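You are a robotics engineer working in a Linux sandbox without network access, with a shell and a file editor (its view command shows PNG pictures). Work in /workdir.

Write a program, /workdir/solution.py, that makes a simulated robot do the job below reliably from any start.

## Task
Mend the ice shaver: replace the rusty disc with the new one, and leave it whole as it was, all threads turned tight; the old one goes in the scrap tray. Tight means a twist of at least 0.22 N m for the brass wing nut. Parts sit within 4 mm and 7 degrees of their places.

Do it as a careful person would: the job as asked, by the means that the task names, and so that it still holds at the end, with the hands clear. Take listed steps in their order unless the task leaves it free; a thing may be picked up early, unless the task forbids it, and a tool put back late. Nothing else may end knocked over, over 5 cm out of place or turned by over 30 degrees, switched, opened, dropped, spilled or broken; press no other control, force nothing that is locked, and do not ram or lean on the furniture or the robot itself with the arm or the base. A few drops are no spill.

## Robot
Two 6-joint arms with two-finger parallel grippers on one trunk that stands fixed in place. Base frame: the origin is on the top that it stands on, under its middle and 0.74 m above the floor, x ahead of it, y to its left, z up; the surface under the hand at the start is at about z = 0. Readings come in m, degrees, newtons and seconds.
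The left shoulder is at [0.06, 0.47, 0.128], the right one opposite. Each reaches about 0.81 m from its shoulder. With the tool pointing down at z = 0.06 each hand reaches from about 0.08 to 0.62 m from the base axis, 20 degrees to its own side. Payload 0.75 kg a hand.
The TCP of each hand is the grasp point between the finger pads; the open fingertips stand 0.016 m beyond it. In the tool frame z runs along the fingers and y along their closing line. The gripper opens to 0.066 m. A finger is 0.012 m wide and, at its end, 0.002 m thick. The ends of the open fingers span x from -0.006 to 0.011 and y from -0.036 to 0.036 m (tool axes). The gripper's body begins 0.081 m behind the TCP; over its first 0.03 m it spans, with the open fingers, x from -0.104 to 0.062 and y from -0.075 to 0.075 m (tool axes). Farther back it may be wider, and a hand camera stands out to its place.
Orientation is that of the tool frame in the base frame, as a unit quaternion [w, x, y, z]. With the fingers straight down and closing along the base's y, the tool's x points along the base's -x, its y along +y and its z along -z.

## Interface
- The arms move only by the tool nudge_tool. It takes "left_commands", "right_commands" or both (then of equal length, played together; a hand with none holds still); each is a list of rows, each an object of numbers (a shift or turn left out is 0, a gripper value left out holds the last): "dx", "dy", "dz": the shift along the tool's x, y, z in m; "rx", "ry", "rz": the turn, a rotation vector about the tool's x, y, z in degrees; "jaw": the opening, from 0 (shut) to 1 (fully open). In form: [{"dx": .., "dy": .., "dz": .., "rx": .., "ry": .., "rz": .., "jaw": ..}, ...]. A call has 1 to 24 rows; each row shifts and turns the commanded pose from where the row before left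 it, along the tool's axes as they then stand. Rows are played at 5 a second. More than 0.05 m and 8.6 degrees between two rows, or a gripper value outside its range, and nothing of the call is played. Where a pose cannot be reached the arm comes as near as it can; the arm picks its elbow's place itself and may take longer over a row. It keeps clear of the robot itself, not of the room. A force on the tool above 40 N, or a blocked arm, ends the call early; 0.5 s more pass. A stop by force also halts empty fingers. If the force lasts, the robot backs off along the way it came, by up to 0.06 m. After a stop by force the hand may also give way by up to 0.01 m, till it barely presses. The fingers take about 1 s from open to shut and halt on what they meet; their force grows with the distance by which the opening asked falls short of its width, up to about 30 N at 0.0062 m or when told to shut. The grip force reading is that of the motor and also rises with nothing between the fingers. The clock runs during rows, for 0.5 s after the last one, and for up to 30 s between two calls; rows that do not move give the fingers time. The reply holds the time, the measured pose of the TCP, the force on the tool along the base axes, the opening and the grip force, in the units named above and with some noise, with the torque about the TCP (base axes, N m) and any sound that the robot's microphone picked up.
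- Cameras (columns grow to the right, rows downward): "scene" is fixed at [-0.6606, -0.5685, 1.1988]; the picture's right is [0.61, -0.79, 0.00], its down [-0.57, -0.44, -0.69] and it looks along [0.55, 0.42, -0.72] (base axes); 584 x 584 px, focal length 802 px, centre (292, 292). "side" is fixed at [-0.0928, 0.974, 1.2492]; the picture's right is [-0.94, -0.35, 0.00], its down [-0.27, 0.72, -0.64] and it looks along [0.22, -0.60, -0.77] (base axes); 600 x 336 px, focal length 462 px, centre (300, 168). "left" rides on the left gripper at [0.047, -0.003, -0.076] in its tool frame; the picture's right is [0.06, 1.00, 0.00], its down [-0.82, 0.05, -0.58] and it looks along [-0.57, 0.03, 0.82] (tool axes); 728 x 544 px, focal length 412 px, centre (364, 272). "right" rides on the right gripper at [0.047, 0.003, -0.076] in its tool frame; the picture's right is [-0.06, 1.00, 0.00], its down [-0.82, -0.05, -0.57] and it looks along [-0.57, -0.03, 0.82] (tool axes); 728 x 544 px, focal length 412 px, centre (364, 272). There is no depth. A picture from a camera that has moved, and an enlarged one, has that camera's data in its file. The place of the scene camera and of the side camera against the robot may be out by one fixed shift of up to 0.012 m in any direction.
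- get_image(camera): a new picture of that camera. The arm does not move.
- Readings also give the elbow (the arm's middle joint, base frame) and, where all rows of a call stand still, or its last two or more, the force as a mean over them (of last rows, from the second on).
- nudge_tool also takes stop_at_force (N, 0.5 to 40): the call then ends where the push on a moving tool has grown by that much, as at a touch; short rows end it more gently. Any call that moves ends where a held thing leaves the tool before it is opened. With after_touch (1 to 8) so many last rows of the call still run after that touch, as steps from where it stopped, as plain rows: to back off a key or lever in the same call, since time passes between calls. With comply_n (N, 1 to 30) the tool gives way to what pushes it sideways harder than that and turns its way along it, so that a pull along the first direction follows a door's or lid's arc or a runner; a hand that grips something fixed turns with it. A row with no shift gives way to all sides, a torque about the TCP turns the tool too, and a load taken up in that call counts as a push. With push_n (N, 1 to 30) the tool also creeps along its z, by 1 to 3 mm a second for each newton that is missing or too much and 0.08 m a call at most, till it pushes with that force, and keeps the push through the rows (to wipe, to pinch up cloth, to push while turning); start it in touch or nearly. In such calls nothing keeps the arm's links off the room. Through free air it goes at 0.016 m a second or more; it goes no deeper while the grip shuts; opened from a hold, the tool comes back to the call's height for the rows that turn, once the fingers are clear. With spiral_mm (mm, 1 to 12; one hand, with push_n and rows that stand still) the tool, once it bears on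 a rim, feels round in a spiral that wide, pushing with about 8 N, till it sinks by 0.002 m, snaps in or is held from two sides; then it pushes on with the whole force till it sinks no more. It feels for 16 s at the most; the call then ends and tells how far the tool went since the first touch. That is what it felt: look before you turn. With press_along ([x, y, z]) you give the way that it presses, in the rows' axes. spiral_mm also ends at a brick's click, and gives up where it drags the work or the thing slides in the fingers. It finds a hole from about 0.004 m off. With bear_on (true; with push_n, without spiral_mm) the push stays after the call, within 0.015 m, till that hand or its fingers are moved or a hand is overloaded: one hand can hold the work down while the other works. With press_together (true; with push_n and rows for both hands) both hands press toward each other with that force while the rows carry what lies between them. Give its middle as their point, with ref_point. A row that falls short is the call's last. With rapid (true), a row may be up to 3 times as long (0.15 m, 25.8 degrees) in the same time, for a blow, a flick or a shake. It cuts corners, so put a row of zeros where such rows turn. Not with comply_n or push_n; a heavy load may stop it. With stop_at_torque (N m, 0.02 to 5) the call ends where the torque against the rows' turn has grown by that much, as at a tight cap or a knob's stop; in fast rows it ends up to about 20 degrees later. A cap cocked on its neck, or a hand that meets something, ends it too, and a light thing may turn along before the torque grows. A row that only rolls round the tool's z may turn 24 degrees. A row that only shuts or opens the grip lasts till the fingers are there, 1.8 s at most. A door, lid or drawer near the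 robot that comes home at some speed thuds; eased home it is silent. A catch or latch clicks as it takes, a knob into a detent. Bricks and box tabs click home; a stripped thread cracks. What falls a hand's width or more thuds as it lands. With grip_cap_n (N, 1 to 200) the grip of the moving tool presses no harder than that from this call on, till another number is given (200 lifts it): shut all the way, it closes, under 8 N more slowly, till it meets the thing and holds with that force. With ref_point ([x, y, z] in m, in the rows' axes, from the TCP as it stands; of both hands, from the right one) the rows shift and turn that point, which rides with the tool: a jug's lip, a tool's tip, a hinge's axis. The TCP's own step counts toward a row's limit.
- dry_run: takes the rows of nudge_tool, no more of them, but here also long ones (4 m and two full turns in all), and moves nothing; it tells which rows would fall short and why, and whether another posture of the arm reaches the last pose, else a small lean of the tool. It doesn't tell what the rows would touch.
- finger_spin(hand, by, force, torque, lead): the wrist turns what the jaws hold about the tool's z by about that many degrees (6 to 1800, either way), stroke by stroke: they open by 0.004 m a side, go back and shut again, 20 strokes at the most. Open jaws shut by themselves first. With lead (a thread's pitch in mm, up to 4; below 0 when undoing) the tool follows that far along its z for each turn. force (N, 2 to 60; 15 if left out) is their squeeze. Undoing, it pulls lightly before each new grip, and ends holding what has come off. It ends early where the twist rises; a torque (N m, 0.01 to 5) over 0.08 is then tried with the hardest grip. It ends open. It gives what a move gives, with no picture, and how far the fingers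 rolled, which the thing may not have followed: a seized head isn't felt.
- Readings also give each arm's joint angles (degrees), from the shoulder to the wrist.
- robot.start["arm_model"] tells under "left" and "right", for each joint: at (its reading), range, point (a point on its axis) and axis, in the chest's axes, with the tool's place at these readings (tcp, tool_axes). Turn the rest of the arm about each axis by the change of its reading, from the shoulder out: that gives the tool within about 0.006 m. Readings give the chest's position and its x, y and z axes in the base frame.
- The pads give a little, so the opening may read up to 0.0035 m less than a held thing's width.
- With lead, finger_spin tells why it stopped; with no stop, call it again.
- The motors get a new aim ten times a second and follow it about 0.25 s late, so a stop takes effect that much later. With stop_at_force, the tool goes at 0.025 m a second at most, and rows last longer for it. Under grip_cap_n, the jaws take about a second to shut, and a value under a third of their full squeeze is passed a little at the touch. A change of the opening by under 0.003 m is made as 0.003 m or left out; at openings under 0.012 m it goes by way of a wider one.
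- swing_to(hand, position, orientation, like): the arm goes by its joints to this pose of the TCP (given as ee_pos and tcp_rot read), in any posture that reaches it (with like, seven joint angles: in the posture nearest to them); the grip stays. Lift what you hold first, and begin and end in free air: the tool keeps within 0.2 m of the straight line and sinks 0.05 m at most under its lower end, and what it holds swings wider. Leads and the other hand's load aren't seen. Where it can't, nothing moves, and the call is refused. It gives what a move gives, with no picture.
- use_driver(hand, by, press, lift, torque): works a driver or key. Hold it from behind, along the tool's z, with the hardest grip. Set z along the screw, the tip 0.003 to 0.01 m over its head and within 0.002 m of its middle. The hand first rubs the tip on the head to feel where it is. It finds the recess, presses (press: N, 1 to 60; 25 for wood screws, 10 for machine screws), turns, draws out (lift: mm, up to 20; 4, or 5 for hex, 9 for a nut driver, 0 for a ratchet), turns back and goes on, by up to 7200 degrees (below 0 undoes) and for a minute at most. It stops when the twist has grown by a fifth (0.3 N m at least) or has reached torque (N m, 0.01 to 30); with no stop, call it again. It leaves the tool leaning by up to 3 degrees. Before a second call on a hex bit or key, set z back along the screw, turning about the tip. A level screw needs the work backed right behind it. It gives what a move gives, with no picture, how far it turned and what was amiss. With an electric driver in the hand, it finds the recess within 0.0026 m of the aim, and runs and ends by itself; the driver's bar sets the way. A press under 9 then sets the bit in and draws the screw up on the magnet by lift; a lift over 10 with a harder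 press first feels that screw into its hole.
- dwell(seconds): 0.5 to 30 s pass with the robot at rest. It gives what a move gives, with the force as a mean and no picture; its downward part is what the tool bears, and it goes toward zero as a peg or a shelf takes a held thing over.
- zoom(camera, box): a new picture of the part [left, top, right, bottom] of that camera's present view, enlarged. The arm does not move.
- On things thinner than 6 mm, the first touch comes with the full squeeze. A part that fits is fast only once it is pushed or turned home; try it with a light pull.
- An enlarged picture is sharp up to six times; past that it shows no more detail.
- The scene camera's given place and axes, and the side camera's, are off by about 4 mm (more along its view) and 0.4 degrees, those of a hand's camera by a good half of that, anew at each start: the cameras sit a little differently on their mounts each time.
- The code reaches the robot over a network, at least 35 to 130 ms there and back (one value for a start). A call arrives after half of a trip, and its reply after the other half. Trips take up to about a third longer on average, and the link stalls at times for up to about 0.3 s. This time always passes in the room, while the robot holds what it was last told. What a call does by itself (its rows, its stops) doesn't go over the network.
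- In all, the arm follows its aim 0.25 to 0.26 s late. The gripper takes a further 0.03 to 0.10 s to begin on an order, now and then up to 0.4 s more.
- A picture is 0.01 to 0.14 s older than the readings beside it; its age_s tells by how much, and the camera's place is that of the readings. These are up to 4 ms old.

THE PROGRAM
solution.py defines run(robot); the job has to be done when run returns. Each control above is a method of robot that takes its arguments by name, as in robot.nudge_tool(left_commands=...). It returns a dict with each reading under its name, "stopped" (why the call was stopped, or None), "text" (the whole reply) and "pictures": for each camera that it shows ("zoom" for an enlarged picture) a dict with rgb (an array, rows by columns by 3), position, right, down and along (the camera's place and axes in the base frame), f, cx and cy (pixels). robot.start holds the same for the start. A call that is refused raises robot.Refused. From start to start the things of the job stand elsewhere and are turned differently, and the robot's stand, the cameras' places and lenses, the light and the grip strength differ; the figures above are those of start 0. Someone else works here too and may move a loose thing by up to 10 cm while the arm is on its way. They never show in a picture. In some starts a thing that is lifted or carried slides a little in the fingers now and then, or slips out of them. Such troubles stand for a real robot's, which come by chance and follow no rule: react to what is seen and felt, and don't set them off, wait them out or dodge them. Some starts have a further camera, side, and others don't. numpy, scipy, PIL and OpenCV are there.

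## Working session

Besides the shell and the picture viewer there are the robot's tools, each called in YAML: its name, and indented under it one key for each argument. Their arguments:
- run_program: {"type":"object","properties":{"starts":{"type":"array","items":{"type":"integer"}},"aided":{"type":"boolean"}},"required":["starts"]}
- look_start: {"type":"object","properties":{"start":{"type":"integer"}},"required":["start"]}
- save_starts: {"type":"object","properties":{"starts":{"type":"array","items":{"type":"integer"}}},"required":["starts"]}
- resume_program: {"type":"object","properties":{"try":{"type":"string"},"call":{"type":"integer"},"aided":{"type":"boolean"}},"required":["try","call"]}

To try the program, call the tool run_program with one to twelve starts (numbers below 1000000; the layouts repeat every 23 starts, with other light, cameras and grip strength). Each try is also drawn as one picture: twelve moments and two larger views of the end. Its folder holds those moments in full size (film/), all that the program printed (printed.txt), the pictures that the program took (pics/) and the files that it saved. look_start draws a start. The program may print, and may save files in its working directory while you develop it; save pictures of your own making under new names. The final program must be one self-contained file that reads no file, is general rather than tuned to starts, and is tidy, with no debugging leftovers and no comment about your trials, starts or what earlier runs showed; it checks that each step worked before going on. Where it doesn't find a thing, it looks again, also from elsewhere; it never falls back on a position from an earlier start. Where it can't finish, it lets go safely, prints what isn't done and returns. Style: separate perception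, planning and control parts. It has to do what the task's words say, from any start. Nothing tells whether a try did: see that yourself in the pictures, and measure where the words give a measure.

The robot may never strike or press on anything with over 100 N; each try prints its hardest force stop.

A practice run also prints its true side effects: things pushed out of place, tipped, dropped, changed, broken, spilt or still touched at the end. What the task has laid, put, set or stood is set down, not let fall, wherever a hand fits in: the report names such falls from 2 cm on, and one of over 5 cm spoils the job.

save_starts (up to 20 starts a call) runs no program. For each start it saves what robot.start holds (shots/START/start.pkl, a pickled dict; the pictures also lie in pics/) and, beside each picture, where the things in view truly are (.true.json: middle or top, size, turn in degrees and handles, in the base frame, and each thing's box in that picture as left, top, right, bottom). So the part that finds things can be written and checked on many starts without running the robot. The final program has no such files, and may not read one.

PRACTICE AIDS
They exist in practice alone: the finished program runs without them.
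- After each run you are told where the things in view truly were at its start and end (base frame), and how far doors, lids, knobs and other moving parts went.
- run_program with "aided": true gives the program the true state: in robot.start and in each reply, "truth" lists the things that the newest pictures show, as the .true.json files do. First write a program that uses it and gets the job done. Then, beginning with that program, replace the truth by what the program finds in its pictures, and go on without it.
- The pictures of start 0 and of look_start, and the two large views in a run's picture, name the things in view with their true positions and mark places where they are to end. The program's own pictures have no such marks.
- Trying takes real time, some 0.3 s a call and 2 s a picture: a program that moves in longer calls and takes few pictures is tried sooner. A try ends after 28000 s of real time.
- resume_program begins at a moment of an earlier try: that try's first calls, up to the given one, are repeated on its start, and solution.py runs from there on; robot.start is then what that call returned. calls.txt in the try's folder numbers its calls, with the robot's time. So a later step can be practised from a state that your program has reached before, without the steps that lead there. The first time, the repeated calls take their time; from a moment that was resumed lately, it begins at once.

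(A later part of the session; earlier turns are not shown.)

```bash
cd /workdir && cat src/15_chain.py src/40_calib.py src/45_bench.py
```

```text
class Chain:
    """The six joints of an arm, as the robot itself reckons them."""

    JOINTS = [0, 1, 3, 4, 5, 6]

    def __init__(self, model, chest):
        self.rest = np.array(model["at"])[self.JOINTS]
        self.limits = np.array(model["range"])[self.JOINTS].T + [[4], [-4]]
        self.points = np.array(model["point"])[self.JOINTS] + chest
        self.axes = unit(np.array(model["axis"])[self.JOINTS])
        self.tip = pose(model["tcp"] + chest, Rotation.from_matrix(np.transpose(model["tool_axes"])).as_matrix())

    def links(self, joints):
        """The tool's pose, and a point on each joint's axis with that axis."""
        frame, points, axes = np.eye(4), [], []
        for point, axis, angle in zip(self.points, self.axes, joints - self.rest):
            points.append(apply(frame, point))
            axes.append(frame[:3, :3] @ axis)
            frame = frame @ motion(np.r_[0, 0, 0, axis * angle], point)
        return frame @ self.tip, np.array(points), np.array(axes)

    def tool(self, joints):
        return self.links(joints)[0]


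WEIGHTS = np.repeat([1 / MM, 1.0], 3)


def twists(points, axes, at):
    """The shift of a point and the turn, per degree of each joint."""
    return np.r_[np.radians(np.cross(axes, at - points)).T, axes.T]


def solve_joints(links, goal, joints, limits=(-np.inf, np.inf)):
    """The joint angles near the given ones that reach goal; at a limit, the lean gives way."""
    for _ in range(20):
        tool, points, axes = links(joints)
        matrix, miss = WEIGHTS[:, None] * twists(points, axes, tool[:3, 3]), WEIGHTS * difference(goal, tool)
        free = np.ones(6, bool)
        for _ in range(2):
            step = np.linalg.solve(matrix.T @ matrix * np.outer(free, free) + 1e-3 * np.eye(6), free * (matrix.T @ miss))
            free &= ~((joints <= limits[0]) & (step < 0) | (joints >= limits[1]) & (step > 0))
        joints = np.clip(joints + step / max(1, np.abs(step).max() / 25), *limits)
        if np.abs(step).max() < 0.02:
            break
    return joints


class Calibration:
    """Where a hand and its camera truly are, in the shaver's axes, for given joint readings.

    It learns the joints' zero errors and sag, the robot's stand and the camera's
    mount from the pictures in which the shaver was found.
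    """

    ZEROS, SAG, STAND, MOUNT = slice(0, 6), slice(6, 12), slice(12, 18), slice(18, 24)
    NOISE = np.diag(np.repeat([0.25 * MM, 0.07], 3) ** 2)

    def __init__(self, chain, mount):
        self.chain, self.first_mount, self.first_stand = chain, mount, np.eye(4)
        self.prior = np.diag(np.r_[np.full(6, 3.0), 0, 1, 1, 0, 2, 0, 0.012, 0.012, 1.5 * MM, 0.3, 0.3, 0.7,
                                   np.full(3, 2.2 * MM), np.full(3, 0.15)] ** 2 + 1e-12)
        self.values, self.spread = np.zeros(24), self.prior.copy()
        self.sightings = []

    @property
    def stand(self):
        """The pose of the robot's base."""
        return motion(self.values[self.STAND], np.zeros(3)) @ self.first_stand

    @property
    def mount(self):
        """The pose of the camera in the tool's axes."""
        return motion(self.values[self.MOUNT], self.first_mount[:3, 3]) @ self.first_mount

    def set_mount(self, mount, spread):
        self.first_mount, self.values[self.MOUNT] = mount, 0
        self.prior[self.MOUNT, self.MOUNT] = spread + 0.5 * self.NOISE
        self.update()

    def levers(self, joints):
        """The lever of the hand's weight about each joint."""
        tool, points, axes = self.chain.links(joints)
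        return (np.cross(apply(tool, [0, 0, -0.1]) - points, -UP) * axes).sum(1)

    def links(self, joints):
        tool, points, axes = self.chain.links(joints + self.values[self.ZEROS] + self.values[self.SAG] * self.levers(joints))
        stand = self.stand
        return stand @ tool, apply(stand, points), axes @ stand[:3, :3].T

    def tool(self, joints):
        return self.links(joints)[0]

    def camera(self, joints):
        return self.tool(joints) @ self.mount

    def sensitivity(self, joints):
        """The camera's pose, and its twist per unit of each value."""
        tool, points, axes = self.links(joints)
        camera = tool @ self.mount
        by_joint = twists(points, axes, camera[:3, 3])
        by_stand = np.c_[np.eye(6, 3), twists(self.values[self.STAND][:3], np.eye(3), camera[:3, 3])]
        return camera, np.c_[by_joint, by_joint * self.levers(joints), by_stand, np.kron(np.eye(2), tool[:3, :3])]

    def learn(self, joints, camera, spread):
        self.sightings = self.sightings[:12] + self.sightings[12:][-24:] + [(joints, camera, spread + self.NOISE)]
        self.update()

    def update(self):
        """Fit the values to all sightings; those that disagree with the rest count for less."""
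        for settled in (False, True, True):
            information = np.linalg.inv(self.prior)
            pull = -information @ self.values
            for joints, seen, spread in self.sightings:
                camera, matrix = self.sensitivity(joints)
                miss, weight = difference(seen, camera), np.linalg.inv(spread)
                if settled:
                    weight = weight / (1 + miss @ weight @ miss / 20)
                information, pull = information + matrix.T @ weight @ matrix, pull + matrix.T @ weight @ miss
            self.spread = np.linalg.inv(information)
            self.values = self.values + self.spread @ pull


CELL, CELLS = 4 * MM, 225
FLOOR = np.stack(np.meshgrid(*[np.arange(-CELLS, CELLS + 1) * CELL] * 2, 0.0, indexing="ij"), -1)[:, :, 0]


def cells(points):
    """Index into a map of the table."""
    index = np.clip(np.round(points[..., :2] / CELL).astype(int) + CELLS, 0, 2 * CELLS)
    return index[..., 0], index[..., 1]


def whole_shaver(frame):
    bodies = {name: Body(PARTS[name].solids, frame @ PARTS[name].home) for name in (OLD_DISC, *STACK)}
    return {SHAVER: Body(FRAME, frame), **bodies}


Load = namedtuple("Load", "name pose")


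def hand_bodies(tool, width, load, side=None):
    """A hand and what it holds."""
    bodies = {(side, finger): Body(FINGERS[finger], tool @ pose((0, finger * width / 2, 0))) for finger in SIDES}
    bodies[side, "palm"] = Body(PALM, tool)
    if load:
        bodies[load.name] = Body(PARTS[load.name].solids, tool @ load.pose)
    return bodies


def over_shaver(frame):
    return height_of(frame) > 0.06 and norm(frame[:2, 3]) < 0.11


class Bench:
    """What is known of the table and the things on it, in the shaver's axes."""

    def __init__(self):
        self.bodies = {MAST: Body(draw_mast(), pose())}
        self.unsure = {NEW_DISC, TRAY}
        self.bare = np.zeros(FLOOR.shape[:2], bool)

    def put(self, name, frame):
        self.bodies[name] = Body(PARTS[name].solids, frame)

    def pose(self, name):
        return self.bodies[name].pose

    def in_shaver(self, name):
        return name in self.bodies and over_shaver(self.pose(name))

    def in_tray(self, frame):
        return TRAY in self.bodies and (np.abs(apply(inverse(self.pose(TRAY)), position(frame))[:2]) < 0.035).all()

    def resting(self, name, frame, rest=None):
        """The pose of a thing at rest on what is under it: in the given way, or else in the nearest."""
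        if rest is None:
            rest = max(PARTS[name].rests, key=lambda option: option[2, :3] @ frame[2, :3])
        height = TRAY_FLOOR if name != TRAY and self.in_tray(frame) else 0.0
        return pose([*frame[:2, 3], height], yaw=yaw_of(frame @ inverse(rest))) @ rest

    def note_ground(self, picture, known):
        """Record where a picture shows bare table."""
        pixels = picture.project(FLOOR)
        shown = picture.shows(pixels) & (picture.eye[2] > 0.5 * np.linalg.norm(FLOOR - picture.eye, axis=2))
        columns, rows = np.round(pixels[shown]).astype(int).T
        self.bare[shown] = np.where(hidden_by(picture, known, rim=8)[rows, columns], self.bare[shown],
                                    picture.likeness(WOOD)[rows, columns] > 0.3)


class Eyes:
    """Takes pictures, and keeps the bench and the arms' calibration up to date with them."""

    RESTING = loose((0.01, 0.01, 2 * MM), (0.5, 0.5, 10))
    SEATED = loose((1.5 * MM, 1.5 * MM, 0.7 * MM), (0.7, 0.7, 3))
    HANDLED = loose(2 * MM, (2, 2, 6))

    def __init__(self, link, bench):
        self.link, self.bench = link, bench
        self.fixed = {name: Picture(data).camera for name, data in link.start["pictures"].items()
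                      if name not in ("left", "right")}
        self.watcher = None
        self.turns = {}  # how each part was turned in the shaver when it was last handled

    def scene(self):
        scene = dict(self.bench.bodies)
        for arm in self.link.arms:
            scene.update(arm.bodies())
        return scene

    def overview(self):
        """New pictures of the fixed cameras."""
        return [Picture(self.link.picture(name), camera) for name, camera in self.fixed.items()]

    def note_ground(self, pictures):
        for picture in pictures:
            self.bench.note_ground(picture, self.scene().values())

    @staticmethod
    def convincing(support, share=0.5):
        return support.share > share and support.count > 10

    def find_shaver(self, pictures):
        """Look for the shaver in the base frame; once it is found, change over to its axes."""
        searches = (ColourSearch(picture, self.scene().values()) for picture in pictures)
        for frame in (frame for search in searches
                      for frame in search.candidates(whole_shaver(pose()).values(), 180, np.array([0.2, 0, 0]), 0.55)):
            bodies = whole_shaver(frame)
            whole = Mover(position(frame), loose((0.02, 0.02, 0), (0, 0, 8)), bodies)
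            cameras = [Mover(picture.eye, loose(8 * MM, 0.4), pictures=[picture]) for picture in pictures]
            support = overall(fit(pictures, {**self.scene(), **bodies}, list(bodies), [whole, *cameras], 10).values())
            if self.convincing(support):
                stand = inverse(whole.motion @ frame)
                self.fixed = {name: stand @ mover.motion @ camera
                              for (name, camera), mover in zip(self.fixed.items(), cameras)}
                self.bench.bodies = {MAST: Body(draw_mast(), stand), **whole_shaver(pose())}
                for arm in self.link.arms:
                    arm.calibration.first_stand = stand
                return True
        return False

    def sight_fingers(self, arm):
        """Learn from the fingers where the camera sits on the hand."""
        picture, scene, calibration = arm.picture(), arm.bodies(), arm.calibration
        axes = np.kron(np.eye(2), arm.tool[:3, :3])
        freedom = np.linalg.cholesky(calibration.prior[calibration.MOUNT, calibration.MOUNT])
        camera = Mover(picture.eye, axes @ freedom, pictures=[picture])
        fingers = [(arm.side, side) for side in SIDES]
        if not self.convincing(overall(fit([picture], scene, fingers, [camera], 24).values())):
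            return False
        calibration.set_mount(inverse(arm.tool) @ camera.motion @ picture.camera, axes.T @ camera.spread @ axes)
        return True

    def sight_shaver(self, arm):
        """Learn from the shaver where a hand truly is, though it may be far from where it is thought to be."""
        picture, own, scene = arm.picture(), arm.bodies(), self.scene()
        names = [SHAVER] + [name for name in PARTS if self.bench.in_shaver(name)]
        guesses = [np.eye(4)]
        if len(arm.calibration.sightings) < 4:
            guesses.append(aim_at_red(picture, [scene[name] for name in names], own.values(), 150))
        results = []
        for shift in guesses:
            for freedom, reach in ((loose(0.015, 3), 16), (loose(0.005, 1), 8)):
                view = picture.seen_from(shift @ picture.camera)
                camera = Mover(view.eye, freedom, own, [view])
                hand = dict(zip(own, placed(shift, own.values())))
                support = fit([view], {**scene, **hand}, names, [camera], reach)[SHAVER]
                shift = camera.motion @ shift
            results.append((support, shift @ picture.camera, camera.spread))
        support, camera, spread = max(results, key=lambda result: result[0].share)
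        seen = support.share > 0.6 and support.count > 60
        if seen:
            arm.calibration.learn(arm.joints, camera, spread)
        return seen

    def match(self, pictures, name, guesses, freedom, reach, bias=0.0):
        """The pose of a thing that fits the pictures best, and its support; earlier guesses get the benefit of a bias."""
        scene, results = self.scene(), []
        for guess in guesses:
            scene[name] = Body(PARTS[name].solids, guess)
            mover = Mover(centre_of(scene[name]), freedom, [name])
            support = fit(pictures, scene, [name], [mover], reach)[name]
            results.append((mover.motion @ guess, support))
        return results[np.argmax([support.share - bias * rank for rank, (_, support) in enumerate(results)])]

    def spot(self, picture, name, centre, reach):
        """The pose of a thing that rests within reach of centre, or None."""
        part, found = PARTS[name], []
        search = ColourSearch(picture, [body for other, body in self.scene().items() if other not in (name, TRAY)])
        for rest, period in zip(part.rests, (part.period, 360)):
            guesses = search.candidates([Body(part.solids, pose())], period, centre, reach, rest)
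            if guesses:
                frame, _ = self.match([picture], name, guesses, self.RESTING, 12, bias=0.08)
                frame = self.bench.resting(name, frame, rest)
                middle = centre_of(Body(part.solids, frame)) if period > part.period else position(frame)
                guesses = [motion(np.r_[0, 0, 0, 0, 0, yaw], middle) @ frame
                           for yaw in wrap(np.arange(0, period, 15), period)]
                found.append(self.match([picture], name, guesses, self.RESTING, 8))
        found = [(frame, support) for frame, support in found if self.convincing(support, 0.62)]
        return max(found, key=lambda option: option[1].share)[0] if found else None

    def discover(self, pictures, name, centre):
        """Look for a thing that has not been seen yet."""
        for picture in pictures:
            frame = None if name in self.bench.bodies else self.spot(picture, name, centre, 0.6)
            if frame is not None:
                self.bench.put(name, frame)

    def locate(self, arm, name):
        """Measure a thing on the table from close by; False if the hand's camera does not show it."""
        picture, level = arm.picture(), self.bench.resting(name, self.bench.pose(name))
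        frame, support = self.match([picture], name, [level], self.RESTING, 12)
        if name in self.bench.unsure or not self.convincing(support):
            frame = self.spot(picture, name, position(level), 0.13)
        if frame is None:
            self.bench.unsure.add(name)
        else:
            self.bench.unsure.discard(name)
            self.bench.put(name, frame)
        self.note_ground([picture])
        return frame is not None

    def play(self, name, scale=1):
        """How far a handled part may be from where it is thought to be; fingers let it slide, but keep it centred."""
        for arm in self.link.arms:
            if arm.load and arm.load.name == name:
                freedom = loose(np.array([2 * scale, 0.6, 2 * scale]) * MM, (1, 2 * scale, 6 * scale))
                return np.kron(np.eye(2), arm.tool[:3, :3]) @ freedom
        return scale * self.HANDLED

    def rematch(self, pictures, name):
        """The pose of a part that may have slid or turned, or None."""
        guesses = [self.scene()[name].pose @ pose(yaw=yaw) for yaw in (0, -22, 22)]
        frame, _ = self.match(pictures, name, guesses, self.play(name, 3), 32)
        frame, support = self.match(pictures, name, [frame], self.play(name), 6)
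        return frame if self.convincing(support, 0.58) else None

    def check_load(self, arm):
        """Measure how a part lies in the fingers; False if the picture does not tell."""
        picture, name = arm.picture(), arm.load.name
        frame, support = self.match([picture], name, [arm.carried], self.play(name), 12)
        if not self.convincing(support, 0.7):
            frame = self.rematch([picture], name)
        if frame is not None:
            arm.take(name, frame)
            self.note_ground([picture])
        return frame is not None

    def measure(self, arm, name):
        """Measure a hand and the parts in and over the shaver, above all the named one, from two sides."""
        views = {arm: arm.picture()}
        if self.watcher:
            views[self.watcher] = self.watcher.picture(around=0.15 * UP, radius=0.115)
        scene = self.scene()
        parts = [other for other in PARTS if other in scene and over_shaver(scene[other].pose)]
        for other in set(parts) - {name}:
            scene[other] = Body(PARTS[other].solids, PARTS[other].home @ pose(yaw=self.turns.get(other, 0)))
        for reach in (10, 28):
            cameras = {hand: Mover(view.eye, loose(2 * MM, 0.3), hand.bodies(), [view]) for hand, view in views.items()}
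            movers = {other: Mover(centre_of(scene[other]), self.play(name) if other == name else self.SEATED, [other])
                      for other in parts}
            supports = fit(list(views.values()), scene, [SHAVER, *parts], [*cameras.values(), *movers.values()], reach)
            if supports[SHAVER].share > 0.6:
                break
        if not self.convincing(supports[SHAVER]):
            raise Failure("the shaver is not seen")
        for hand, camera in cameras.items():
            views[hand] = views[hand].seen_from(camera.motion @ views[hand].camera)
            hand.sighted(views[hand].camera, camera.spread)
        for other in parts:
            frame = moved(scene[other].pose, [m for m in (cameras[arm], movers[other]) if other in m.bodies])
            if other == name and not self.convincing(supports[name], 0.7):
                frame = self.rematch(list(views.values()), name)
            elif not self.convincing(supports[other]):
                frame = scene[other].pose
            if frame is None:
                raise Failure(f"the {name} is not seen at the shaver")
            if other in self.bench.bodies:
                self.bench.put(other, frame)
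            else:
                arm.take(other, frame)
        frame = self.scene()[name].pose
        self.turns[name] = yaw_of(frame)
        return frame
```

```bash
cd /workdir && cat src/50_plan.py src/60_arm.py
```

```text
# =============================================================================
# Planning
# =============================================================================

class NoWay(Failure):
    """A hand cannot get to where it is wanted."""


def skin(bodies, step):
    """Points on the upper side and along the edges of bodies."""
    points = []
    for body in bodies:
        middle = centre_of(body)
        eye = middle + 200 * UP
        rays = unit(grid(middle, norm((corners_of([body]).max(0) - middle)[:2]), step) - eye)
        hits = cast([body], eye, rays)
        points.append((eye + hits.distance[:, None] * rays)[hits.material != WOOD])
        points += [apply(body.pose, solid.edges(apply(inverse(body.pose), eye), step)[0]) for solid in body.solids]
    return np.vstack(points)


def footprint(name):
    """Points on the table under a part, in its own axes."""
    points = skin([Body(PARTS[name].solids, pose())], CELL) * [1, 1, 0]
    return np.unique(np.round(points / (2 * CELL)), axis=0) * 2 * CELL


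def underside(width, load=None):
    """Points on the lower side of a hand and of what it holds, in the tool's axes."""
    points = skin(hand_bodies(pose(UP), width, load).values(), 8 * MM) - UP
    points = points[np.argsort(-points[:, 2])]
    return points[np.unique(np.round(points[:, :2] / (6 * MM)), axis=0, return_index=True)[1]]


@cache
def empty_underside(width):
    return underside(width)


def distance_map(free):
    """For each spot of the table, how far the nearest one is that is not free."""
    return cv2.distanceTransform(np.uint8(free), cv2.DIST_L2, 5) * CELL


class Relief:
    """How high things stand over each spot of the table, with a margin round them."""

    def __init__(self, bodies):
        points = skin(bodies, CELL)
        heights = np.full(FLOOR.shape[:2], -1, np.float32)
        np.maximum.at(heights, cells(points), points[:, 2])
        self.heights = cv2.dilate(heights, cv2.getStructuringElement(cv2.MORPH_ELLIPSE, (5, 5)))

    def gap(self, points, floor=-1.0):
        """How far the points could sink before they met something."""
        return float((points[:, 2] - np.maximum(floor, self.heights[cells(points)])).min())


SLACK = 0.016  # the fingers open this much wider than a part
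CLOSE = 0.03  # the last look at a part is from this height over the grip


def hovering(tool):
    """The pose from which a hand first looks at what it is going to grip."""
    return raised(tool, CLOSE) @ pose(-0.06 * UP)


class Planner:
    """Chooses routes, views, grips and places to lay things down."""

    HEADROOM = 0.025
    CRUISE = 0.10  # no loose part stands higher, wherever it may have been moved to
    REACH = 0.565
    CORNERS = np.array([(0.11, -0.08, 0), (0.11, 0.12, 0)])  # of the way round the shaver's open side

    def __init__(self, bench, arms):
        self.bench, self.arms = bench, arms
        self.shunned = []  # places where a part could not be laid down

    def relief(self, arm, without=None):
        bodies = [body for name, body in self.bench.bodies.items() if name != without]
        bodies += [body for other in self.arms if other is not arm for body in other.bodies().values()]
        return Relief(bodies + [arm.bodies()[arm.side, "pedestal"]])

    def stops(self, arm, goal):
        """The poses by way of which a hand goes to a goal; a nut is not carried over the open drum."""
        start = arm.tool
        for corners in [(), *permutations(self.CORNERS, 1), *permutations(self.CORNERS)]:
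            spots = np.array([position(start), *corners, position(goal)])[:, :2]
            nearest = np.linalg.norm(np.linspace(spots[:-1], spots[1:]), axis=2).min()
            if arm.load and arm.load.name in NUTS and nearest > 0.07:
                high = max(start, goal, key=height_of)
                return [pose(corner + height_of(high) * UP, high[:3, :3]) for corner in corners] + [goal]
        return [goal]

    def route(self, arm, goal):
        """Legs of joint angles that lead to a pose, clear over everything on the way."""
        relief, points = self.relief(arm), underside(arm.width, arm.load)
        start, end = arm.joints, arm.posture_for(goal)
        line = np.linspace(start, end, int(np.abs(end - start).max() / 3) + 3)
        tools = [arm.links(joints)[0] for joints in line]
        floor = self.CRUISE if norm((goal - arm.tool)[:2, 3]) > 0.06 or np.abs(end - start)[5] > 40 else 0.0
        options = []
        for bulge in (0, -0.05, 0.05, -0.1, 0.1):
            frames = [shifted(tool, bulge * np.sin(angle) * unit((position(tool) - arm.foot) * [1, 1, 0]))
                      for tool, angle in zip(tools, np.linspace(0, np.pi, len(tools)))]
            heights = np.array([height_of(frame) + max(0, self.HEADROOM - relief.gap(apply(frame, points), floor))
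                                for frame in frames])
            heights = np.maximum(heights, np.maximum(np.r_[heights[1:], 0], np.r_[0, heights[:-1]]))
            heights = np.minimum(np.maximum.accumulate(heights), np.maximum.accumulate(heights[::-1])[::-1])
            frames = [raised(frame, height - height_of(frame)) for frame, height in zip(frames, heights)]
            path = [arm.joints_for(frame, joints) for frame, joints in zip(frames, line)]
            reached = [arm.links(joints)[0] for joints in path]
            if min(relief.gap(apply(tool, points)) for tool in reached) > 0.4 * self.HEADROOM:
                lean = max(norm(difference(frame, tool)[3:]) for frame, tool in zip(frames, reached))
                options.append((lean, path))
                if lean < 3:
                    break
        if not options or min(lean for lean, _ in options) > 20:
            raise NoWay("no clear way for the hand")
        _, path = min(options, key=lambda option: option[0])
        legs = [arm.path_between(start, path[0]), path, arm.path_between(path[-1], end)]
        return [leg for leg, before in zip(legs, (start, path[0], path[-1])) if np.abs(leg - before).max() > 0.3]

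    @staticmethod
    def fits(arm, tools, relief, points, clearance):
        """Whether a hand can get to each of some poses, and has room there."""
        if any(relief.gap(apply(tool, points), floor=-clearance) < clearance for tool in tools):
            return False
        for tool in tools:
            joints = arm.posture_for(tool)
            reached, pivots, _ = arm.links(joints)
            if norm(WEIGHTS * difference(tool, reached)) > 1.5 or abs(joints[5]) > 166:
                return False
            limbs = np.vstack([np.linspace(pivots[2], pivots[4], 30), apply(tool, -0.15 * UP)])
            if relief.gap(limbs, floor=0) < 0.05:
                return False
        return True

    def first_grip(self, arm, frame, some, relief, clearance):
        """The first of some grips for which a hand has room at a part in a pose, or None."""
        for grip in some:
            tool = frame @ grip.pose
            if self.fits(arm, (tool, hovering(tool)), relief, empty_underside(grip.width + SLACK), clearance):
                return grip
        return None

    def grip_for(self, arm, name):
        """The best grip on a part where it is."""
        part, frame = PARTS[name], self.bench.pose(name)
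        if self.bench.in_shaver(name):
            best = np.mean(STROKE) if name in NUTS else HEADING
            return min(part.grips, key=lambda grip: abs(wrap(heading_of(frame @ grip.pose) - best)))
        relief, frame = self.relief(arm, without=name), self.bench.resting(name, frame)
        for some, clearance in product(([*part.grips, *part.righting], part.spares), (8 * MM, 0)):
            grip = self.first_grip(arm, frame, some, relief, clearance)
            if grip:
                return grip
        raise NoWay(f"no room to grip the {name}")

    def view_of(self, arm, name):
        """A pose from which a hand's camera shows a part on the table: over its grip, if there is one."""
        with suppress(NoWay):
            return hovering(self.bench.pose(name) @ self.grip_for(arm, name).pose)
        middle, relief = centre_of(self.bench.bodies[name]), self.relief(arm)
        others = [body for other, body in self.bench.bodies.items() if other != name]
        for height, heading in product((0.1, 0.2), range(-180, 180, 30)):
            tool = pose(middle, down(heading)) @ pose((0.7 * height, 0, -height))
            eye = position(tool @ arm.calibration.mount)
            in_sight = cast(others, eye, unit(middle - eye)[None]).distance[0] > norm(middle - eye)
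            if in_sight and self.fits(arm, [tool], relief, empty_underside(OPENING), 0.02):
                return tool
        raise NoWay(f"no way to look at the {name}")

    def seat_for(self, arm):
        """Of the poses in which the held part is at home, the one that suits the hand best."""
        part = PARTS[arm.load.name]
        seats = [part.home @ pose(yaw=yaw) for yaw in range(0, 360, min(part.period, 180))]
        return min(seats, key=lambda seat: abs(wrap(heading_of(seat @ inverse(arm.load.pose)) - HEADING)))

    def meeting(self, name, seat):
        """A part's seat, moved to where its loose mate now stands."""
        mate = self.bench.bodies[PARTS[name].mate]
        top = apply(mate.pose, corners_of([Body(mate.solids, pose())])[:, 2].max() * UP)
        return pose(top * [1, 1, 0], yaw=wrap(yaw_of(mate.pose), 90) if name == WHEEL else 0) @ seat

    def room(self, name, relief):
        """For each spot of the table, how far it is from the nearest one that has to stay free."""
        free = self.bench.bare & (relief.heights < 0)
        berth = 0.045 * (corners_of([Body(PARTS[name].solids, pose())])[:, 2].max() > 0.06)
        taken = [(place, 0.03) for place in self.shunned]
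        if name in STACK:
            taken.append((self.arms[1].foot, self.REACH + (0.04 if name in NUTS else 0.09)))
        if name != NEW_DISC and NEW_DISC in self.bench.bodies:
            taken.append((position(self.bench.pose(NEW_DISC)), 0.06 + berth))
        for centre, radius in taken:
            free &= np.linalg.norm(FLOOR - centre, axis=2) > radius
        return distance_map(free)

    def effort(self, arm, hands, spots, relief):
        """What speaks against each spot: a long way, a stretched or cramped arm, and tall things near a low part."""
        stretch = np.max([np.linalg.norm(spots - hand.foot, axis=1) for hand in hands], axis=0)
        effort = np.linalg.norm(spots[:, :2] - arm.carried[:2, 3], axis=1)
        effort += 4 * np.maximum(0, stretch - 0.42) + 4 * np.maximum(0, 0.23 - stretch)
        if arm.load.name in (BAR, *NUTS):
            effort += 3 * np.maximum(0, 0.13 - distance_map(relief.heights < 0.06)[cells(spots)])
        return np.where(stretch < self.REACH, effort, np.inf)

    def places(self, arm, taker, relief, stance):
        """The free places for the held part in a stance, the best first."""
        room, under = self.room(arm.load.name, relief), footprint(arm.load.name)
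        spots = grid(arm.foot, self.REACH, 3 * CELL)
        spots = spots[room[cells(spots)] > 0.015]
        effort, options = self.effort(arm, (arm, taker), spots, relief), []
        for angle in range(-180, 180, 30):
            turned = pose(yaw=HEADING + angle - heading_of(stance @ inverse(arm.load.pose)))
            margin = room[cells(spots[:, None] + apply(turned, under))].min(1)
            costs = effort + 8 * np.maximum(0, 0.02 - margin) + 0.0004 * abs(angle)
            keep = (margin > 0) & np.isfinite(costs)
            options += [(cost, spot, turned) for cost, spot in zip(costs[keep], spots[keep])]
        return (shifted(turned, spot) @ stance for _, spot, turned in sorted(options, key=lambda option: option[0]))

    def parking(self, arm, taker):
        """A pose on the table for the held part, from where the taker can pick it up, or None."""
        part, grip = PARTS[arm.load.name], inverse(arm.load.pose)
        relief, points = self.relief(arm), empty_underside(round(arm.width, 3) + SLACK)
        for stance in part.stances:
            if apply(stance @ grip, points[points[:, 2] < -0.04])[:, 2].min() < 0:
                continue
            for place in self.places(arm, taker, relief, stance):
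                tools = [raised(place, height) @ grip for height in (5 * MM, 0.05)]
                rest = self.bench.resting(arm.load.name, place)
                if self.fits(arm, tools, relief, points, 0.02) and self.first_grip(
                        taker, rest, [*part.grips, *part.righting], relief, 0.012):
                    return place
        return None

    def still_free(self, name, place):
        """Whether the latest pictures leave room for a part at a place."""
        return self.bench.bare[cells(apply(place, footprint(name)))].mean() > 0.97

    def lookouts(self, arm):
        """Poses high over the table, from which a hand's camera sees what the arm can reach."""
        inward = -np.sign(arm.chain.points[0, 1])
        for bearing, glance in product((70, 25, -20, -65, -110), (0, 60)):
            spot = arm.foot + turn(inward * bearing * UP) @ [0.22, 0, 0.33]
            yield pose(spot, down(inward * (bearing + glance)))


# =============================================================================
# Control
# =============================================================================

ROW = ("dx", "dy", "dz", "rx", "ry", "rz")


class Link:
    """Passes calls on to the robot, and each new reading to both arms."""

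    def __init__(self, robot):
        self.robot, self.start = robot, robot.start
        self.arms = [Arm(self, side) for side in ("left", "right")]

    def nudge(self, side, rows, **options):
        """Play rows; returns why they were stopped, or None."""
        try:
            reply = self.robot.nudge_tool(**{f"{side}_commands": rows}, **options)
        except self.robot.Refused as refusal:
            raise Failure(f"a move was refused: {refusal}") from refusal
        for arm in self.arms:
            arm.read(reply)
        return reply["stopped"] or ("out of reach" if "out of reach" in reply["text"] else None)

    def picture(self, camera, box=None):
        if box is None:
            return self.robot.get_image(camera=camera)["pictures"][camera]
        return self.robot.zoom(camera=camera, box=[float(value) for value in box])["pictures"]["zoom"]


class Stopped(Failure):
    """The robot ended a move early."""


class Arm:
    """Moves one hand to true poses, making up for the joints' sag and friction.

    A joint stays put until its command leaves a dead band.  The arm keeps track of
    the middle and the half width of each band, and commands to its edge to move.
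    """

    def __init__(self, link, side):
        self.link, self.side = link, side
        self.chain = Chain(link.start["arm_model"][side], np.array(link.start["chest position"]))
        self.read(link.start)
        self.aim = self.joints
        mount = inverse(self.chain.tool(self.joints)) @ Picture(link.start["pictures"][side]).camera
        self.calibration = Calibration(self.chain, mount)
        self.anchor = np.eye(4)  # what the last sighting adds to the calibration, near where it was made
        self.middle, self.trend = np.zeros(6), np.zeros(6)
        self.band = np.array([0.16, 0.55, 0.36, 0.13, 0.2, 0.15])
        self.load, self.shut = None, False

    def read(self, reply):
        """Take in a reply; the pose that it gives sharpens its rounded joint angles."""
        w, x, y, z = reply[f"{self.side}_tcp_rot"]
        reading = pose(reply[f"{self.side}_ee_pos"], Rotation.from_quat([x, y, z, w]).as_matrix())
        joints = np.array(reply[f"{self.side}_joint angles"])[Chain.JOINTS]
        tool, points, axes = self.chain.links(joints)
        matrix = WEIGHTS[:, None] * twists(points, axes, position(tool))
        miss = WEIGHTS * difference(reading, tool)
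        self.joints = joints + np.linalg.solve(matrix.T @ matrix + np.eye(6), matrix.T @ miss)
        self.width = reply[f"{self.side}_grip_width"]
        self.support = reply[f"{self.side}_force"][2]
        self.twist = -reading[:3, 2] @ reply[f"{self.side}_wrist_torque"]

    def links(self, joints):
        tool, points, axes = self.calibration.links(joints)
        return self.anchor @ tool, apply(self.anchor, points), axes @ self.anchor[:3, :3].T

    @property
    def tool(self):
        return self.anchor @ self.calibration.tool(self.joints)

    @property
    def foot(self):
        return apply(self.calibration.stand, self.chain.points[0] * [1, 1, 0])

    @property
    def carried(self):
        """The pose of the held part."""
        return self.tool @ self.load.pose

    @property
    def empty(self):
        """Whether the jaws have shut on nothing."""
        return self.width < 0.8 * MM

    def take(self, name, frame):
        """Note where a held part is; the fingers square the spindle's flats better than a picture shows them."""
        if name == SPINDLE:
            frame = frame @ pose(yaw=wrap(heading_of(self.tool) - yaw_of(frame), 90))
        self.load = Load(name, inverse(self.tool) @ frame)

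    def bodies(self):
        tool, points, _ = self.links(self.joints)
        limbs = draw_limbs([points[1], points[2], points[4], apply(tool, [0, 0, -0.14])])
        bodies = hand_bodies(tool, self.width, self.load, self.side)
        return {**bodies, (self.side, "limbs"): Body(limbs, pose()),
                (self.side, "pedestal"): Body(PEDESTAL, pose(self.foot, self.calibration.stand[:3, :3]))}

    def sighted(self, camera, spread):
        """Take in where the hand's camera was found to be."""
        self.calibration.learn(self.joints, camera, spread)
        self.anchor = camera @ inverse(self.calibration.camera(self.joints))

    def picture(self, around=None, radius=None):
        """A picture of the hand's camera, enlarged on a ball round a point if one is given."""
        whole = Picture(self.link.start["pictures"][self.side], self.tool @ self.calibration.mount)
        if around is None:
            return Picture(self.link.picture(self.side), whole.camera)
        half = np.clip(whole.focal * radius / norm(around - whole.eye) / whole.size[1], 0.09, 0.5) * whole.size
        middle = np.clip(whole.project(around), half, whole.size - half)
        return Picture(self.link.picture(self.side, np.r_[middle - half, middle + half]), whole.camera)

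    def joints_for(self, goal, near):
        return solve_joints(self.links, goal, near, self.chain.limits)

    def posture_for(self, goal):
        """The joint angles for a pose anywhere, with the elbow up and the wrist's roll inside its range."""
        x, y, _ = (position(goal) - self.foot) @ self.calibration.stand[:3, :3]
        waist = -np.degrees(np.arctan2(y, x))
        joints = np.array([waist, 0, 90, 0, 90, heading_of(inverse(self.calibration.stand) @ goal) + waist])
        joints = solve_joints(self.links, goal, joints, self.chain.limits + np.outer([-1, 1], [0, 0, 0, 0, 0, 360]))
        return self.joints_for(goal, np.r_[joints[:5], wrap(joints[5])])

    def path_between(self, start, end, step=0.03):
        """Joint angles that move the tool along a straight line."""
        first, last = (position(self.links(joints)[0]) for joints in (start, end))
        count = int(max(norm(last - first) / step, np.abs(end - start).max() / 6.5)) + 1
        line = zip(np.linspace(first, last, count + 1)[1:-1], np.linspace(start, end, count + 1)[1:-1])
        return np.array([self.joints_for(pose(spot, self.links(joints)[0][:3, :3]), joints) for spot, joints in line] + [end])

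    def send(self, rows, aims, **options):
        """Play rows that lead to the given commands of the joints."""
        for first in range(0, len(rows), 24):
            stopped = self.link.nudge(self.side, rows[first:first + 24], **options)
            if stopped:
                self.aim, self.middle = self.joints, np.zeros(6)
                raise Stopped(stopped)
            self.aim = aims[:first + 24][-1]

    def play(self, aims, jaw=None):
        """Command a series of joint angles, in rows that the robot accepts, and then perhaps the jaws."""
        series = [self.aim]
        for aim in aims:
            step = difference(self.chain.tool(aim), self.chain.tool(series[-1]))
            count = int(max(norm(step[:3]) / 0.04, norm(step[3:]) / 7.5)) + 1
            series += list(np.linspace(series[-1], aim, count + 1)[1:])
        poses = [self.chain.tool(joints) for joints in series]
        steps = [inverse(before) @ after for before, after in zip(poses, poses[1:])]
        rows = [dict(zip(ROW, [*position(step).tolist(), *turn_vector(step[:3, :3]).tolist()])) for step in steps]
        self.send(rows + ([] if jaw is None else [{"jaw": jaw}]), series[1:])

    def follow(self, path, free=True):
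        """Go along a path of joint angles; in free air, learn from where the joints come to rest."""
        before = self.joints
        steps = np.diff(np.vstack([before, path]), axis=0)
        trends = np.sign(steps) * (np.abs(steps) * len(path) > 0.05)
        aims = list(path + self.middle + trends * self.band)
        if len(path) > 1:
            aims.insert(0, before + self.middle + trends[0] * self.band)
        self.play(aims)
        trend = trends[-1]
        if free:
            lag = np.clip(path[-1] - self.joints, -2, 2) * (trend != 0)
            if np.abs(path[-1] - before).max() > 3:
                self.middle = self.middle + 0.85 * lag
            else:
                turned_back = trend * self.trend < 0
                self.band = np.clip(self.band + 0.2 * turned_back * trend * lag, 0.05, 1.2)
                self.middle = self.middle + np.where(turned_back, 0.35, 0.6) * lag
        self.trend = np.where(trend != 0, trend, self.trend)

    def move(self, goal, step=0.03, free=True):
        """Go straight to a pose nearby."""
        self.follow(self.path_between(self.joints, self.joints_for(goal, self.joints), step), free)

    def settle(self, goal, across=0.6 * MM, along=1.0 * MM):
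        """Correct the pose until it is within the given distances across and along the vertical."""
        for _ in range(10):
            miss = difference(goal, self.tool)
            if norm(miss[:2]) < across and abs(miss[2]) < along and norm(miss[3:]) < 0.7:
                return
            lean = miss[3:] * min(1, 0.25 / (norm(miss[3:]) + 1e-9))
            self.move(motion(np.r_[0, 0, 0, -lean], position(goal)) @ goal, step=0.01)
        if norm(difference(goal, self.tool)[:3]) > 3 * MM:
            raise Failure("the hand does not come to rest where it should")

    def feel_to(self, goal, step):
        """Go straight up or down to a pose in short steps; False where something is in the way."""
        rise = height_of(goal) - height_of(self.tool)
        count, stall = int(abs(rise) / step) + 1, 0.0
        for left in np.linspace(rise, 0, count + 1)[1:]:
            before = height_of(self.tool)
            self.move(raised(goal, -left), free=False)
            shortfall = 1 - (height_of(self.tool) - before) * count / rise
            stall = stall + shortfall * abs(rise) / count if shortfall > 0.4 else 0.0
            push = self.support if rise < 0 else -self.support - 8
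            if push > 14 or stall > (3 * MM if push > 6.5 else 8 * MM):
                return False
        return True

    def roll(self, angle, **options):
        """Turn the hand about its fingers, anticlockwise as seen from above."""
        count = int(abs(angle) / 22.6) + 1
        aims = np.linspace(self.aim, self.aim + [0, 0, 0, 0, 0, angle], count + 1)[1:]
        self.send([{"rz": float(-angle / count)}] * count, aims, **options)
        self.trend[5] = np.sign(angle)

    def relax(self):
        """Stop pushing: command the middle of each dead band."""
        self.play([self.joints + self.middle])

    def jaws(self, width):
        """Stop pushing, and open or shut the fingers."""
        self.shut = width == 0
        self.play([self.joints + self.middle], jaw=float(np.clip(width / OPENING, 0, 1)))

    def steady_twist(self):
        """The torque against a clockwise turn, as the mean of a few readings."""
        readings = [self.twist]
        for _ in range(3):
            self.send([{}], [self.aim])
            readings.append(self.twist)
        return float(np.mean(readings))
```

```bash
cd /workdir && cat src/70_worker.py
```

```text
class Worker:
    """The handling of parts: each skill looks before it acts, and checks what it did."""

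    MARGIN = 5.5 * MM  # a part is lined up this far above what it has to meet
    FEELERS = np.array([(0, 0, 0), (0, 0, 0), (0, 1, 0), (0, -1, 0), (1, 0, 0), (-1, 0, 0)]) * 0.8 * MM

    def __init__(self, bench, eyes, planner):
        self.bench, self.eyes, self.planner = bench, eyes, planner

    def travel(self, arm, goal):
        if norm((goal - arm.tool)[:2, 3]) > 0.1:
            arm.anchor = np.eye(4)
        for stop in self.planner.stops(arm, goal):
            for leg in self.planner.route(arm, stop):
                arm.follow(leg)
        if arm.load and arm.empty:
            raise Failure(f"the {arm.load.name} has slipped out")

    def visits(self, arm, goals):
        """Pause at each of the poses to which there is a clear way."""
        for goal in goals:
            try:
                self.travel(arm, goal)
            except NoWay:
                continue
            yield

    def tour(self, arm):
        """Pause where the hand is, and then at the lookouts."""
        yield
        yield from self.visits(arm, self.planner.lookouts(arm))

    def leads(self, arm, name):
        """Pause each time the bench has a likely place for a thing; keep the first if none proves right."""
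        known = [self.bench.pose(name)] if name in self.bench.bodies else []
        tried = []
        if known:
            yield
        areas = [(position(frame), 0.15) for frame in known] + [(arm.foot, 0.6)]
        for _ in self.tour(arm):
            for (centre, reach), picture in product(areas, [arm.picture(), *self.eyes.overview()]):
                frame = self.eyes.spot(picture, name, centre, reach)
                if frame is not None and all(norm(position(frame) - place) > 0.02 for place in tried):
                    tried.append(position(frame))
                    self.bench.put(name, frame)
                    self.bench.unsure.add(name)
                    yield
                    self.bench.bodies.pop(name)
                    for frame in known:
                        self.bench.put(name, frame)

    def find(self, arm, name, view):
        """Measure a thing on the table from the pose that view() gives; search for it if it is not there."""
        for _ in self.leads(arm, name):
            try:
                self.travel(arm, view())
            except NoWay:
                if name not in self.bench.unsure:
                    raise
                continue
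            if self.eyes.locate(arm, name):
                return
        raise Failure(f"the {name} is not to be found")

    def look(self, arm, name):
        """Measure a part that is at rest; one that slipped and is not in the shaver counts as lost."""
        if not self.bench.in_shaver(name):
            if not self.eyes.locate(arm, name):
                raise Failure(f"the {name} is not where it was")
            return
        try:
            self.eyes.measure(arm, name)
        except Failure:
            if name in self.bench.unsure:
                del self.bench.bodies[name]
            raise
        self.bench.unsure.discard(name)

    def hover(self, arm, name):
        """Find a part on the table and stop over it."""
        self.find(arm, name, partial(self.planner.view_of, arm, name))

    def straddle(self, arm, name):
        """Bring the open fingers round a part; returns the grip."""
        if not self.bench.in_shaver(name):
            self.hover(arm, name)
        grip = self.planner.grip_for(arm, name)
        for _ in range(4):
            arm.jaws(grip.width + SLACK)
            self.travel(arm, raised(self.bench.pose(name) @ grip.pose, CLOSE))
            self.look(arm, name)
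            grip = self.planner.grip_for(arm, name)
            goal = self.bench.pose(name) @ grip.pose
            miss = difference(raised(goal, CLOSE), arm.tool)
            if norm(miss[:2]) < 0.01 and norm(miss[3:]) < 12:
                arm.settle(raised(goal, CLOSE - 4 * MM), across=1.2 * MM, along=2 * MM)
                if not arm.feel_to(raised(goal, 2 * MM), 8 * MM):
                    raise Failure(f"the fingers met something at the {name}")
                arm.settle(goal)
                return grip
        raise Failure(f"the {name} does not stay in its place")

    @staticmethod
    def close_on(arm, name, grip):
        arm.jaws(0)
        if arm.empty or abs(arm.width - grip.width) > 4 * MM:
            raise Failure(f"the fingers did not close on the {name} as they should")

    def lift(self, arm, name):
        """Lift the gripped part clear, and see how it lies in the fingers."""
        in_shaver = self.bench.in_shaver(name)
        arm.take(name, self.bench.bodies.pop(name).pose)
        if in_shaver:
            rise = height_of(PARTS[name].home) + PARTS[name].entry + 0.012 - height_of(arm.carried)
            try:
                arm.move(raised(arm.tool, rise), step=3 * MM)
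            except Stopped:
                if not arm.empty:
                    self.release(arm)
                raise
            self.eyes.measure(arm, name)
        else:
            arm.move(raised(arm.tool, 0.05), step=0.012)
            if not self.eyes.check_load(arm):
                raise Failure(f"the {name} is not seen in the fingers")

    def pick(self, arm, name):
        """Get a new grip on a part, wherever it is; returns that grip."""
        if arm.load:
            self.park(arm)
        grip = self.straddle(arm, name)
        self.close_on(arm, name, grip)
        self.lift(arm, name)
        return grip

    def fetch(self, arm, name):
        """Get a grip with which a part can be fitted; stand it up or lay it elsewhere first if need be."""
        for _ in range(4):
            grip = self.pick(arm, name)
            if any(grip is proper for proper in PARTS[name].grips):
                return
        raise Failure(f"no proper grip on the {name}")

    def release(self, arm):
        """Let go of a part that has come to rest, and draw the hand up."""
        self.bench.put(arm.load.name, arm.carried)
        arm.load = None
        arm.jaws(arm.width + SLACK)
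        arm.move(raised(arm.tool, 0.045), step=0.009)

    def lay_down(self, arm, place, doubt=0.0):
        """Lower the held part, which may hang lower than is thought by doubt, till it touches down; let go."""
        name = arm.load.name

        def tool(height):
            return raised(place, height) @ inverse(arm.load.pose)

        arm.move(tool(0.012 + doubt), step=0.012)
        arm.settle(tool(0.008 + doubt), across=2 * MM, along=2 * MM)
        touched = not arm.feel_to(tool(-0.016), 2.5 * MM)
        if not touched or height_of(arm.carried) > height_of(place) + 5 * MM + doubt:
            raise Failure(f"the {name} did not touch down where it should")
        self.release(arm)
        if not self.eyes.locate(arm, name):
            self.hover(arm, name)

    def park(self, arm, taker=None):
        """Lay the held part on a free spot of the table, within reach of the hand that will take it next."""
        for _ in self.tour(arm):
            doubt = 0.0 if self.eyes.check_load(arm) else 0.05
            place = self.planner.parking(arm, taker or arm)
            if place is not None:
                self.planner.shunned.append(position(place))
                self.travel(arm, raised(place, 0.05 + doubt) @ inverse(arm.load.pose))
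                doubt = 0.0 if self.eyes.check_load(arm) else 0.04
                if self.planner.still_free(arm.load.name, place):
                    self.lay_down(arm, place, doubt)
                    self.planner.shunned.pop()
                    return
        raise Failure(f"no room on the table for the {arm.load.name}")

    def line_up(self, arm, tool):
        """Bring the held part exactly to the pose of the tool that tool() gives for its grip."""
        name = arm.load.name
        arm.settle(tool())
        self.eyes.measure(arm, name)
        offset, tilt = norm(arm.load.pose[:2, 3]), 180 - tilt_of(arm.load.pose)
        if tilt > 12 or name in NUTS and (offset > 1.8 * MM or tilt > 4):
            raise Failure(f"the {name} lies askew in the fingers")
        arm.settle(tool(), across=0.4 * MM)

    def lower_in(self, arm, seat, top, bottom):
        """Line the held part up at one height over a seat, and ease it down to another."""
        name = arm.load.name

        def tool(height, feeler):
            return shifted(raised(seat, height), feeler) @ inverse(arm.load.pose)

        for feeler in self.FEELERS:
            self.line_up(arm, partial(tool, top, feeler))
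            arm.feel_to(tool(bottom or -8 * MM, feeler), 2 * MM)
            arm.relax()
            height = height_of(self.eyes.measure(arm, name)) - height_of(seat)
            if height < bottom + (3 * MM if bottom else 1.5 * MM):
                return
            arm.move(raised(arm.tool, top - height), step=5 * MM, free=False)
        raise Failure(f"the {name} does not go in")

    def insert(self, arm):
        """Put the held part in its place in the shaver."""
        name = arm.load.name
        part, seat = PARTS[name], self.planner.seat_for(arm)
        self.travel(arm, raised(seat, part.entry + 0.02) @ inverse(arm.load.pose))
        self.eyes.measure(arm, name)
        if part.mate:
            self.lower_in(arm, self.planner.meeting(name, seat), part.entry + self.MARGIN, part.gate)
        self.lower_in(arm, seat, part.gate or part.entry + self.MARGIN, 0)
        self.release(arm)
        self.eyes.measure(arm, name)

    def back_off(self, arm):
        """Stop pushing, take note of a part that has slipped out, and draw the hand up."""
        arm.relax()
        if arm.load and arm.empty:
            name, frame = arm.load.name, arm.carried
            arm.load = None
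            self.bench.put(name, PARTS[name].home if over_shaver(frame) else self.bench.resting(name, frame))
            self.bench.unsure.add(name)
        if arm.shut and not arm.load:
            arm.jaws(arm.width + SLACK)
        if height_of(arm.tool) < (0.25 if over_shaver(arm.tool) else 0.09):
            arm.feel_to(raised(arm.tool, 0.04), 0.01)

    def let_go(self, arm):
        """As a last resort, lower the held part onto whatever is under it."""
        arm.feel_to(raised(arm.tool, -height_of(arm.tool)), 3 * MM)
        self.release(arm)


class NutDriver:
    """Turns the wing nuts, half a turn at a stroke."""

    UNDO, DO_UP = 1, -1
    PLAY = 22  # a nut lags by this much, until its wings bear on the fingers
    SPREAD = 0.053  # the fingers open this far to pass the wings
    PAD = 2.5 * MM  # the middle of the pads lies this far off the axis of the wrist
    SNUG, TIGHT = 0.13, 0.37  # N m; well above the 0.22 asked for, as the reading is rough

    def __init__(self, worker, arm):
        self.worker, self.arm = worker, arm
        self.bench, self.eyes = worker.bench, worker.eyes

    @property
    def heading(self):
        """The hand's heading, without a jump near the strokes."""
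        return np.mean(STROKE) + wrap(heading_of(self.arm.tool) - np.mean(STROKE))

    def rise(self, name):
        """How far a nut stands above its seat."""
        return height_of(self.bench.pose(name)) - height_of(PARTS[name].home)

    @staticmethod
    def on_stud(name, rise, heading):
        """The pose of the tool on a nut."""
        return raised(PARTS[name].home, rise) @ pose(yaw=heading - HEADING) @ PARTS[name].grips[0].pose

    def close_on(self, name):
        self.worker.close_on(self.arm, name, PARTS[name].grips[0])

    def turn(self, name, angle, **options):
        """Turn the gripped nut, and keep track of where that takes it."""
        start = self.heading
        try:
            self.arm.roll(angle, **options)
        finally:
            rise = max(0.0, self.rise(name) + PITCH * (self.heading - start) / 360)
            yaw = self.heading - HEADING - np.sign(angle) * self.PLAY
            self.bench.put(name, raised(PARTS[name].home, rise) @ pose(yaw=yaw))

    def wind_back(self, name, way, look, slack=3, offset=0.0):
        """Open the fingers and bring them to where a stroke begins, with some slack before the wings bear."""
        arm = self.arm

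        def start(near):
            return near + wrap(yaw_of(self.bench.pose(name)) + HEADING + way * (self.PLAY - slack) - near, 180)

        arm.jaws(self.SPREAD)
        arm.roll(start(np.mean(STROKE) - 30 * way) - self.heading)
        if look:
            self.eyes.measure(arm, name)
        arm.settle(self.on_stud(name, self.rise(name), start(self.heading)) @ pose((-offset, 0, 0)))

    def yields(self):
        """Whether the gripped nut follows a light pull."""
        arm = self.arm
        arm.relax()
        start = arm.tool
        for pull in np.arange(2, 11, 1.5) * MM:
            arm.move(raised(start, pull), free=False)
            if arm.support < -11:
                return False
            if height_of(arm.tool) > height_of(start) + 2 * MM:
                return True
        return False

    def unscrew(self, name):
        """Take a nut off its stud; it stays in the fingers."""
        self.worker.straddle(self.arm, name)
        for stroke in range(24):
            self.close_on(name)
            self.turn(name, STROKE[1] - self.heading)
            held = inverse(self.arm.tool) @ self.bench.pose(name)
            if self.rise(name) > PARTS[name].entry - 1.5 * MM and self.yields():
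                self.bench.put(name, self.arm.tool @ held)
                return self.worker.lift(self.arm, name)
            self.wind_back(name, self.UNDO, look=stroke % 4 == 0)
        raise Failure(f"the {name} does not come off")

    def start_thread(self):
        """Set the held nut on its stud and turn it until the thread has caught."""
        arm, name = self.arm, self.arm.load.name
        entry = PARTS[name].entry

        def tool(rise, feeler):
            upright = self.on_stud(name, rise, STROKE[1])
            return shifted(upright, position(raised(PARTS[name].home, rise) - upright @ arm.load.pose) + feeler)

        self.worker.travel(arm, tool(entry + 0.02, 0))
        self.eyes.measure(arm, name)
        for feeler in self.worker.FEELERS:
            self.worker.line_up(arm, partial(tool, entry + self.worker.MARGIN, feeler))
            arm.feel_to(tool(entry - 0.01, feeler), 1.5 * MM)
            arm.roll(STROKE[0] - STROKE[1], stop_at_torque=0.2)
            frame = arm.carried
            if not self.yields():
                self.bench.put(name, frame)
                arm.load = None
                return
            arm.move(raised(arm.tool, 6 * MM))
            arm.roll(STROKE[1] - STROKE[0])
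        raise Failure(f"the thread of the {name} does not catch")

    def fast_stroke(self, name):
        """One stroke while the nut runs free; False if it met resistance."""
        self.close_on(name)
        try:
            self.turn(name, STROKE[0] - self.heading, stop_at_torque=0.2)
        except Stopped:
            return False
        return True

    def slow_stroke(self, name, end, wanted):
        """Turn in small steps, to a heading at the most; True once the twist is the wanted one."""
        arm = self.arm
        arm.roll(6)
        arm.roll(-6)
        idle = arm.steady_twist()
        self.close_on(name)
        start = position(arm.tool)
        while self.heading > end and norm(position(arm.tool) - start) < 3 * MM:
            self.turn(name, -4 if arm.twist - idle > 0.08 else -9)
            if arm.twist - idle > wanted and arm.steady_twist() - idle > wanted:
                return True
        return False

    def run_down(self, name):
        """With the fingers round a nut on its stud, turn it until it is snug."""
        free = True
        for stroke in range(24):
            self.wind_back(name, self.DO_UP, look=stroke % 4 == 0 or self.rise(name) < 1.5 * PITCH)
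            if free and self.rise(name) > 0.9 * PITCH:
                free = self.fast_stroke(name)
            elif self.slow_stroke(name, STROKE[0], self.SNUG):
                return
        raise Failure(f"the {name} does not run down")

    def tighten(self, name):
        """Turn a snug nut tight, with its body in the middle of the pads, and let go."""
        arm = self.arm
        for share in (1, 1, 0.9, 0.8, 0.75):
            self.wind_back(name, self.DO_UP, look=True, slack=10, offset=self.PAD)
            if self.slow_stroke(name, self.heading - 55, share * self.TIGHT):
                arm.take(name, self.bench.bodies.pop(name).pose)
                self.worker.release(arm)
                return self.eyes.measure(arm, name)
        raise Failure(f"the {name} does not get tight")
```

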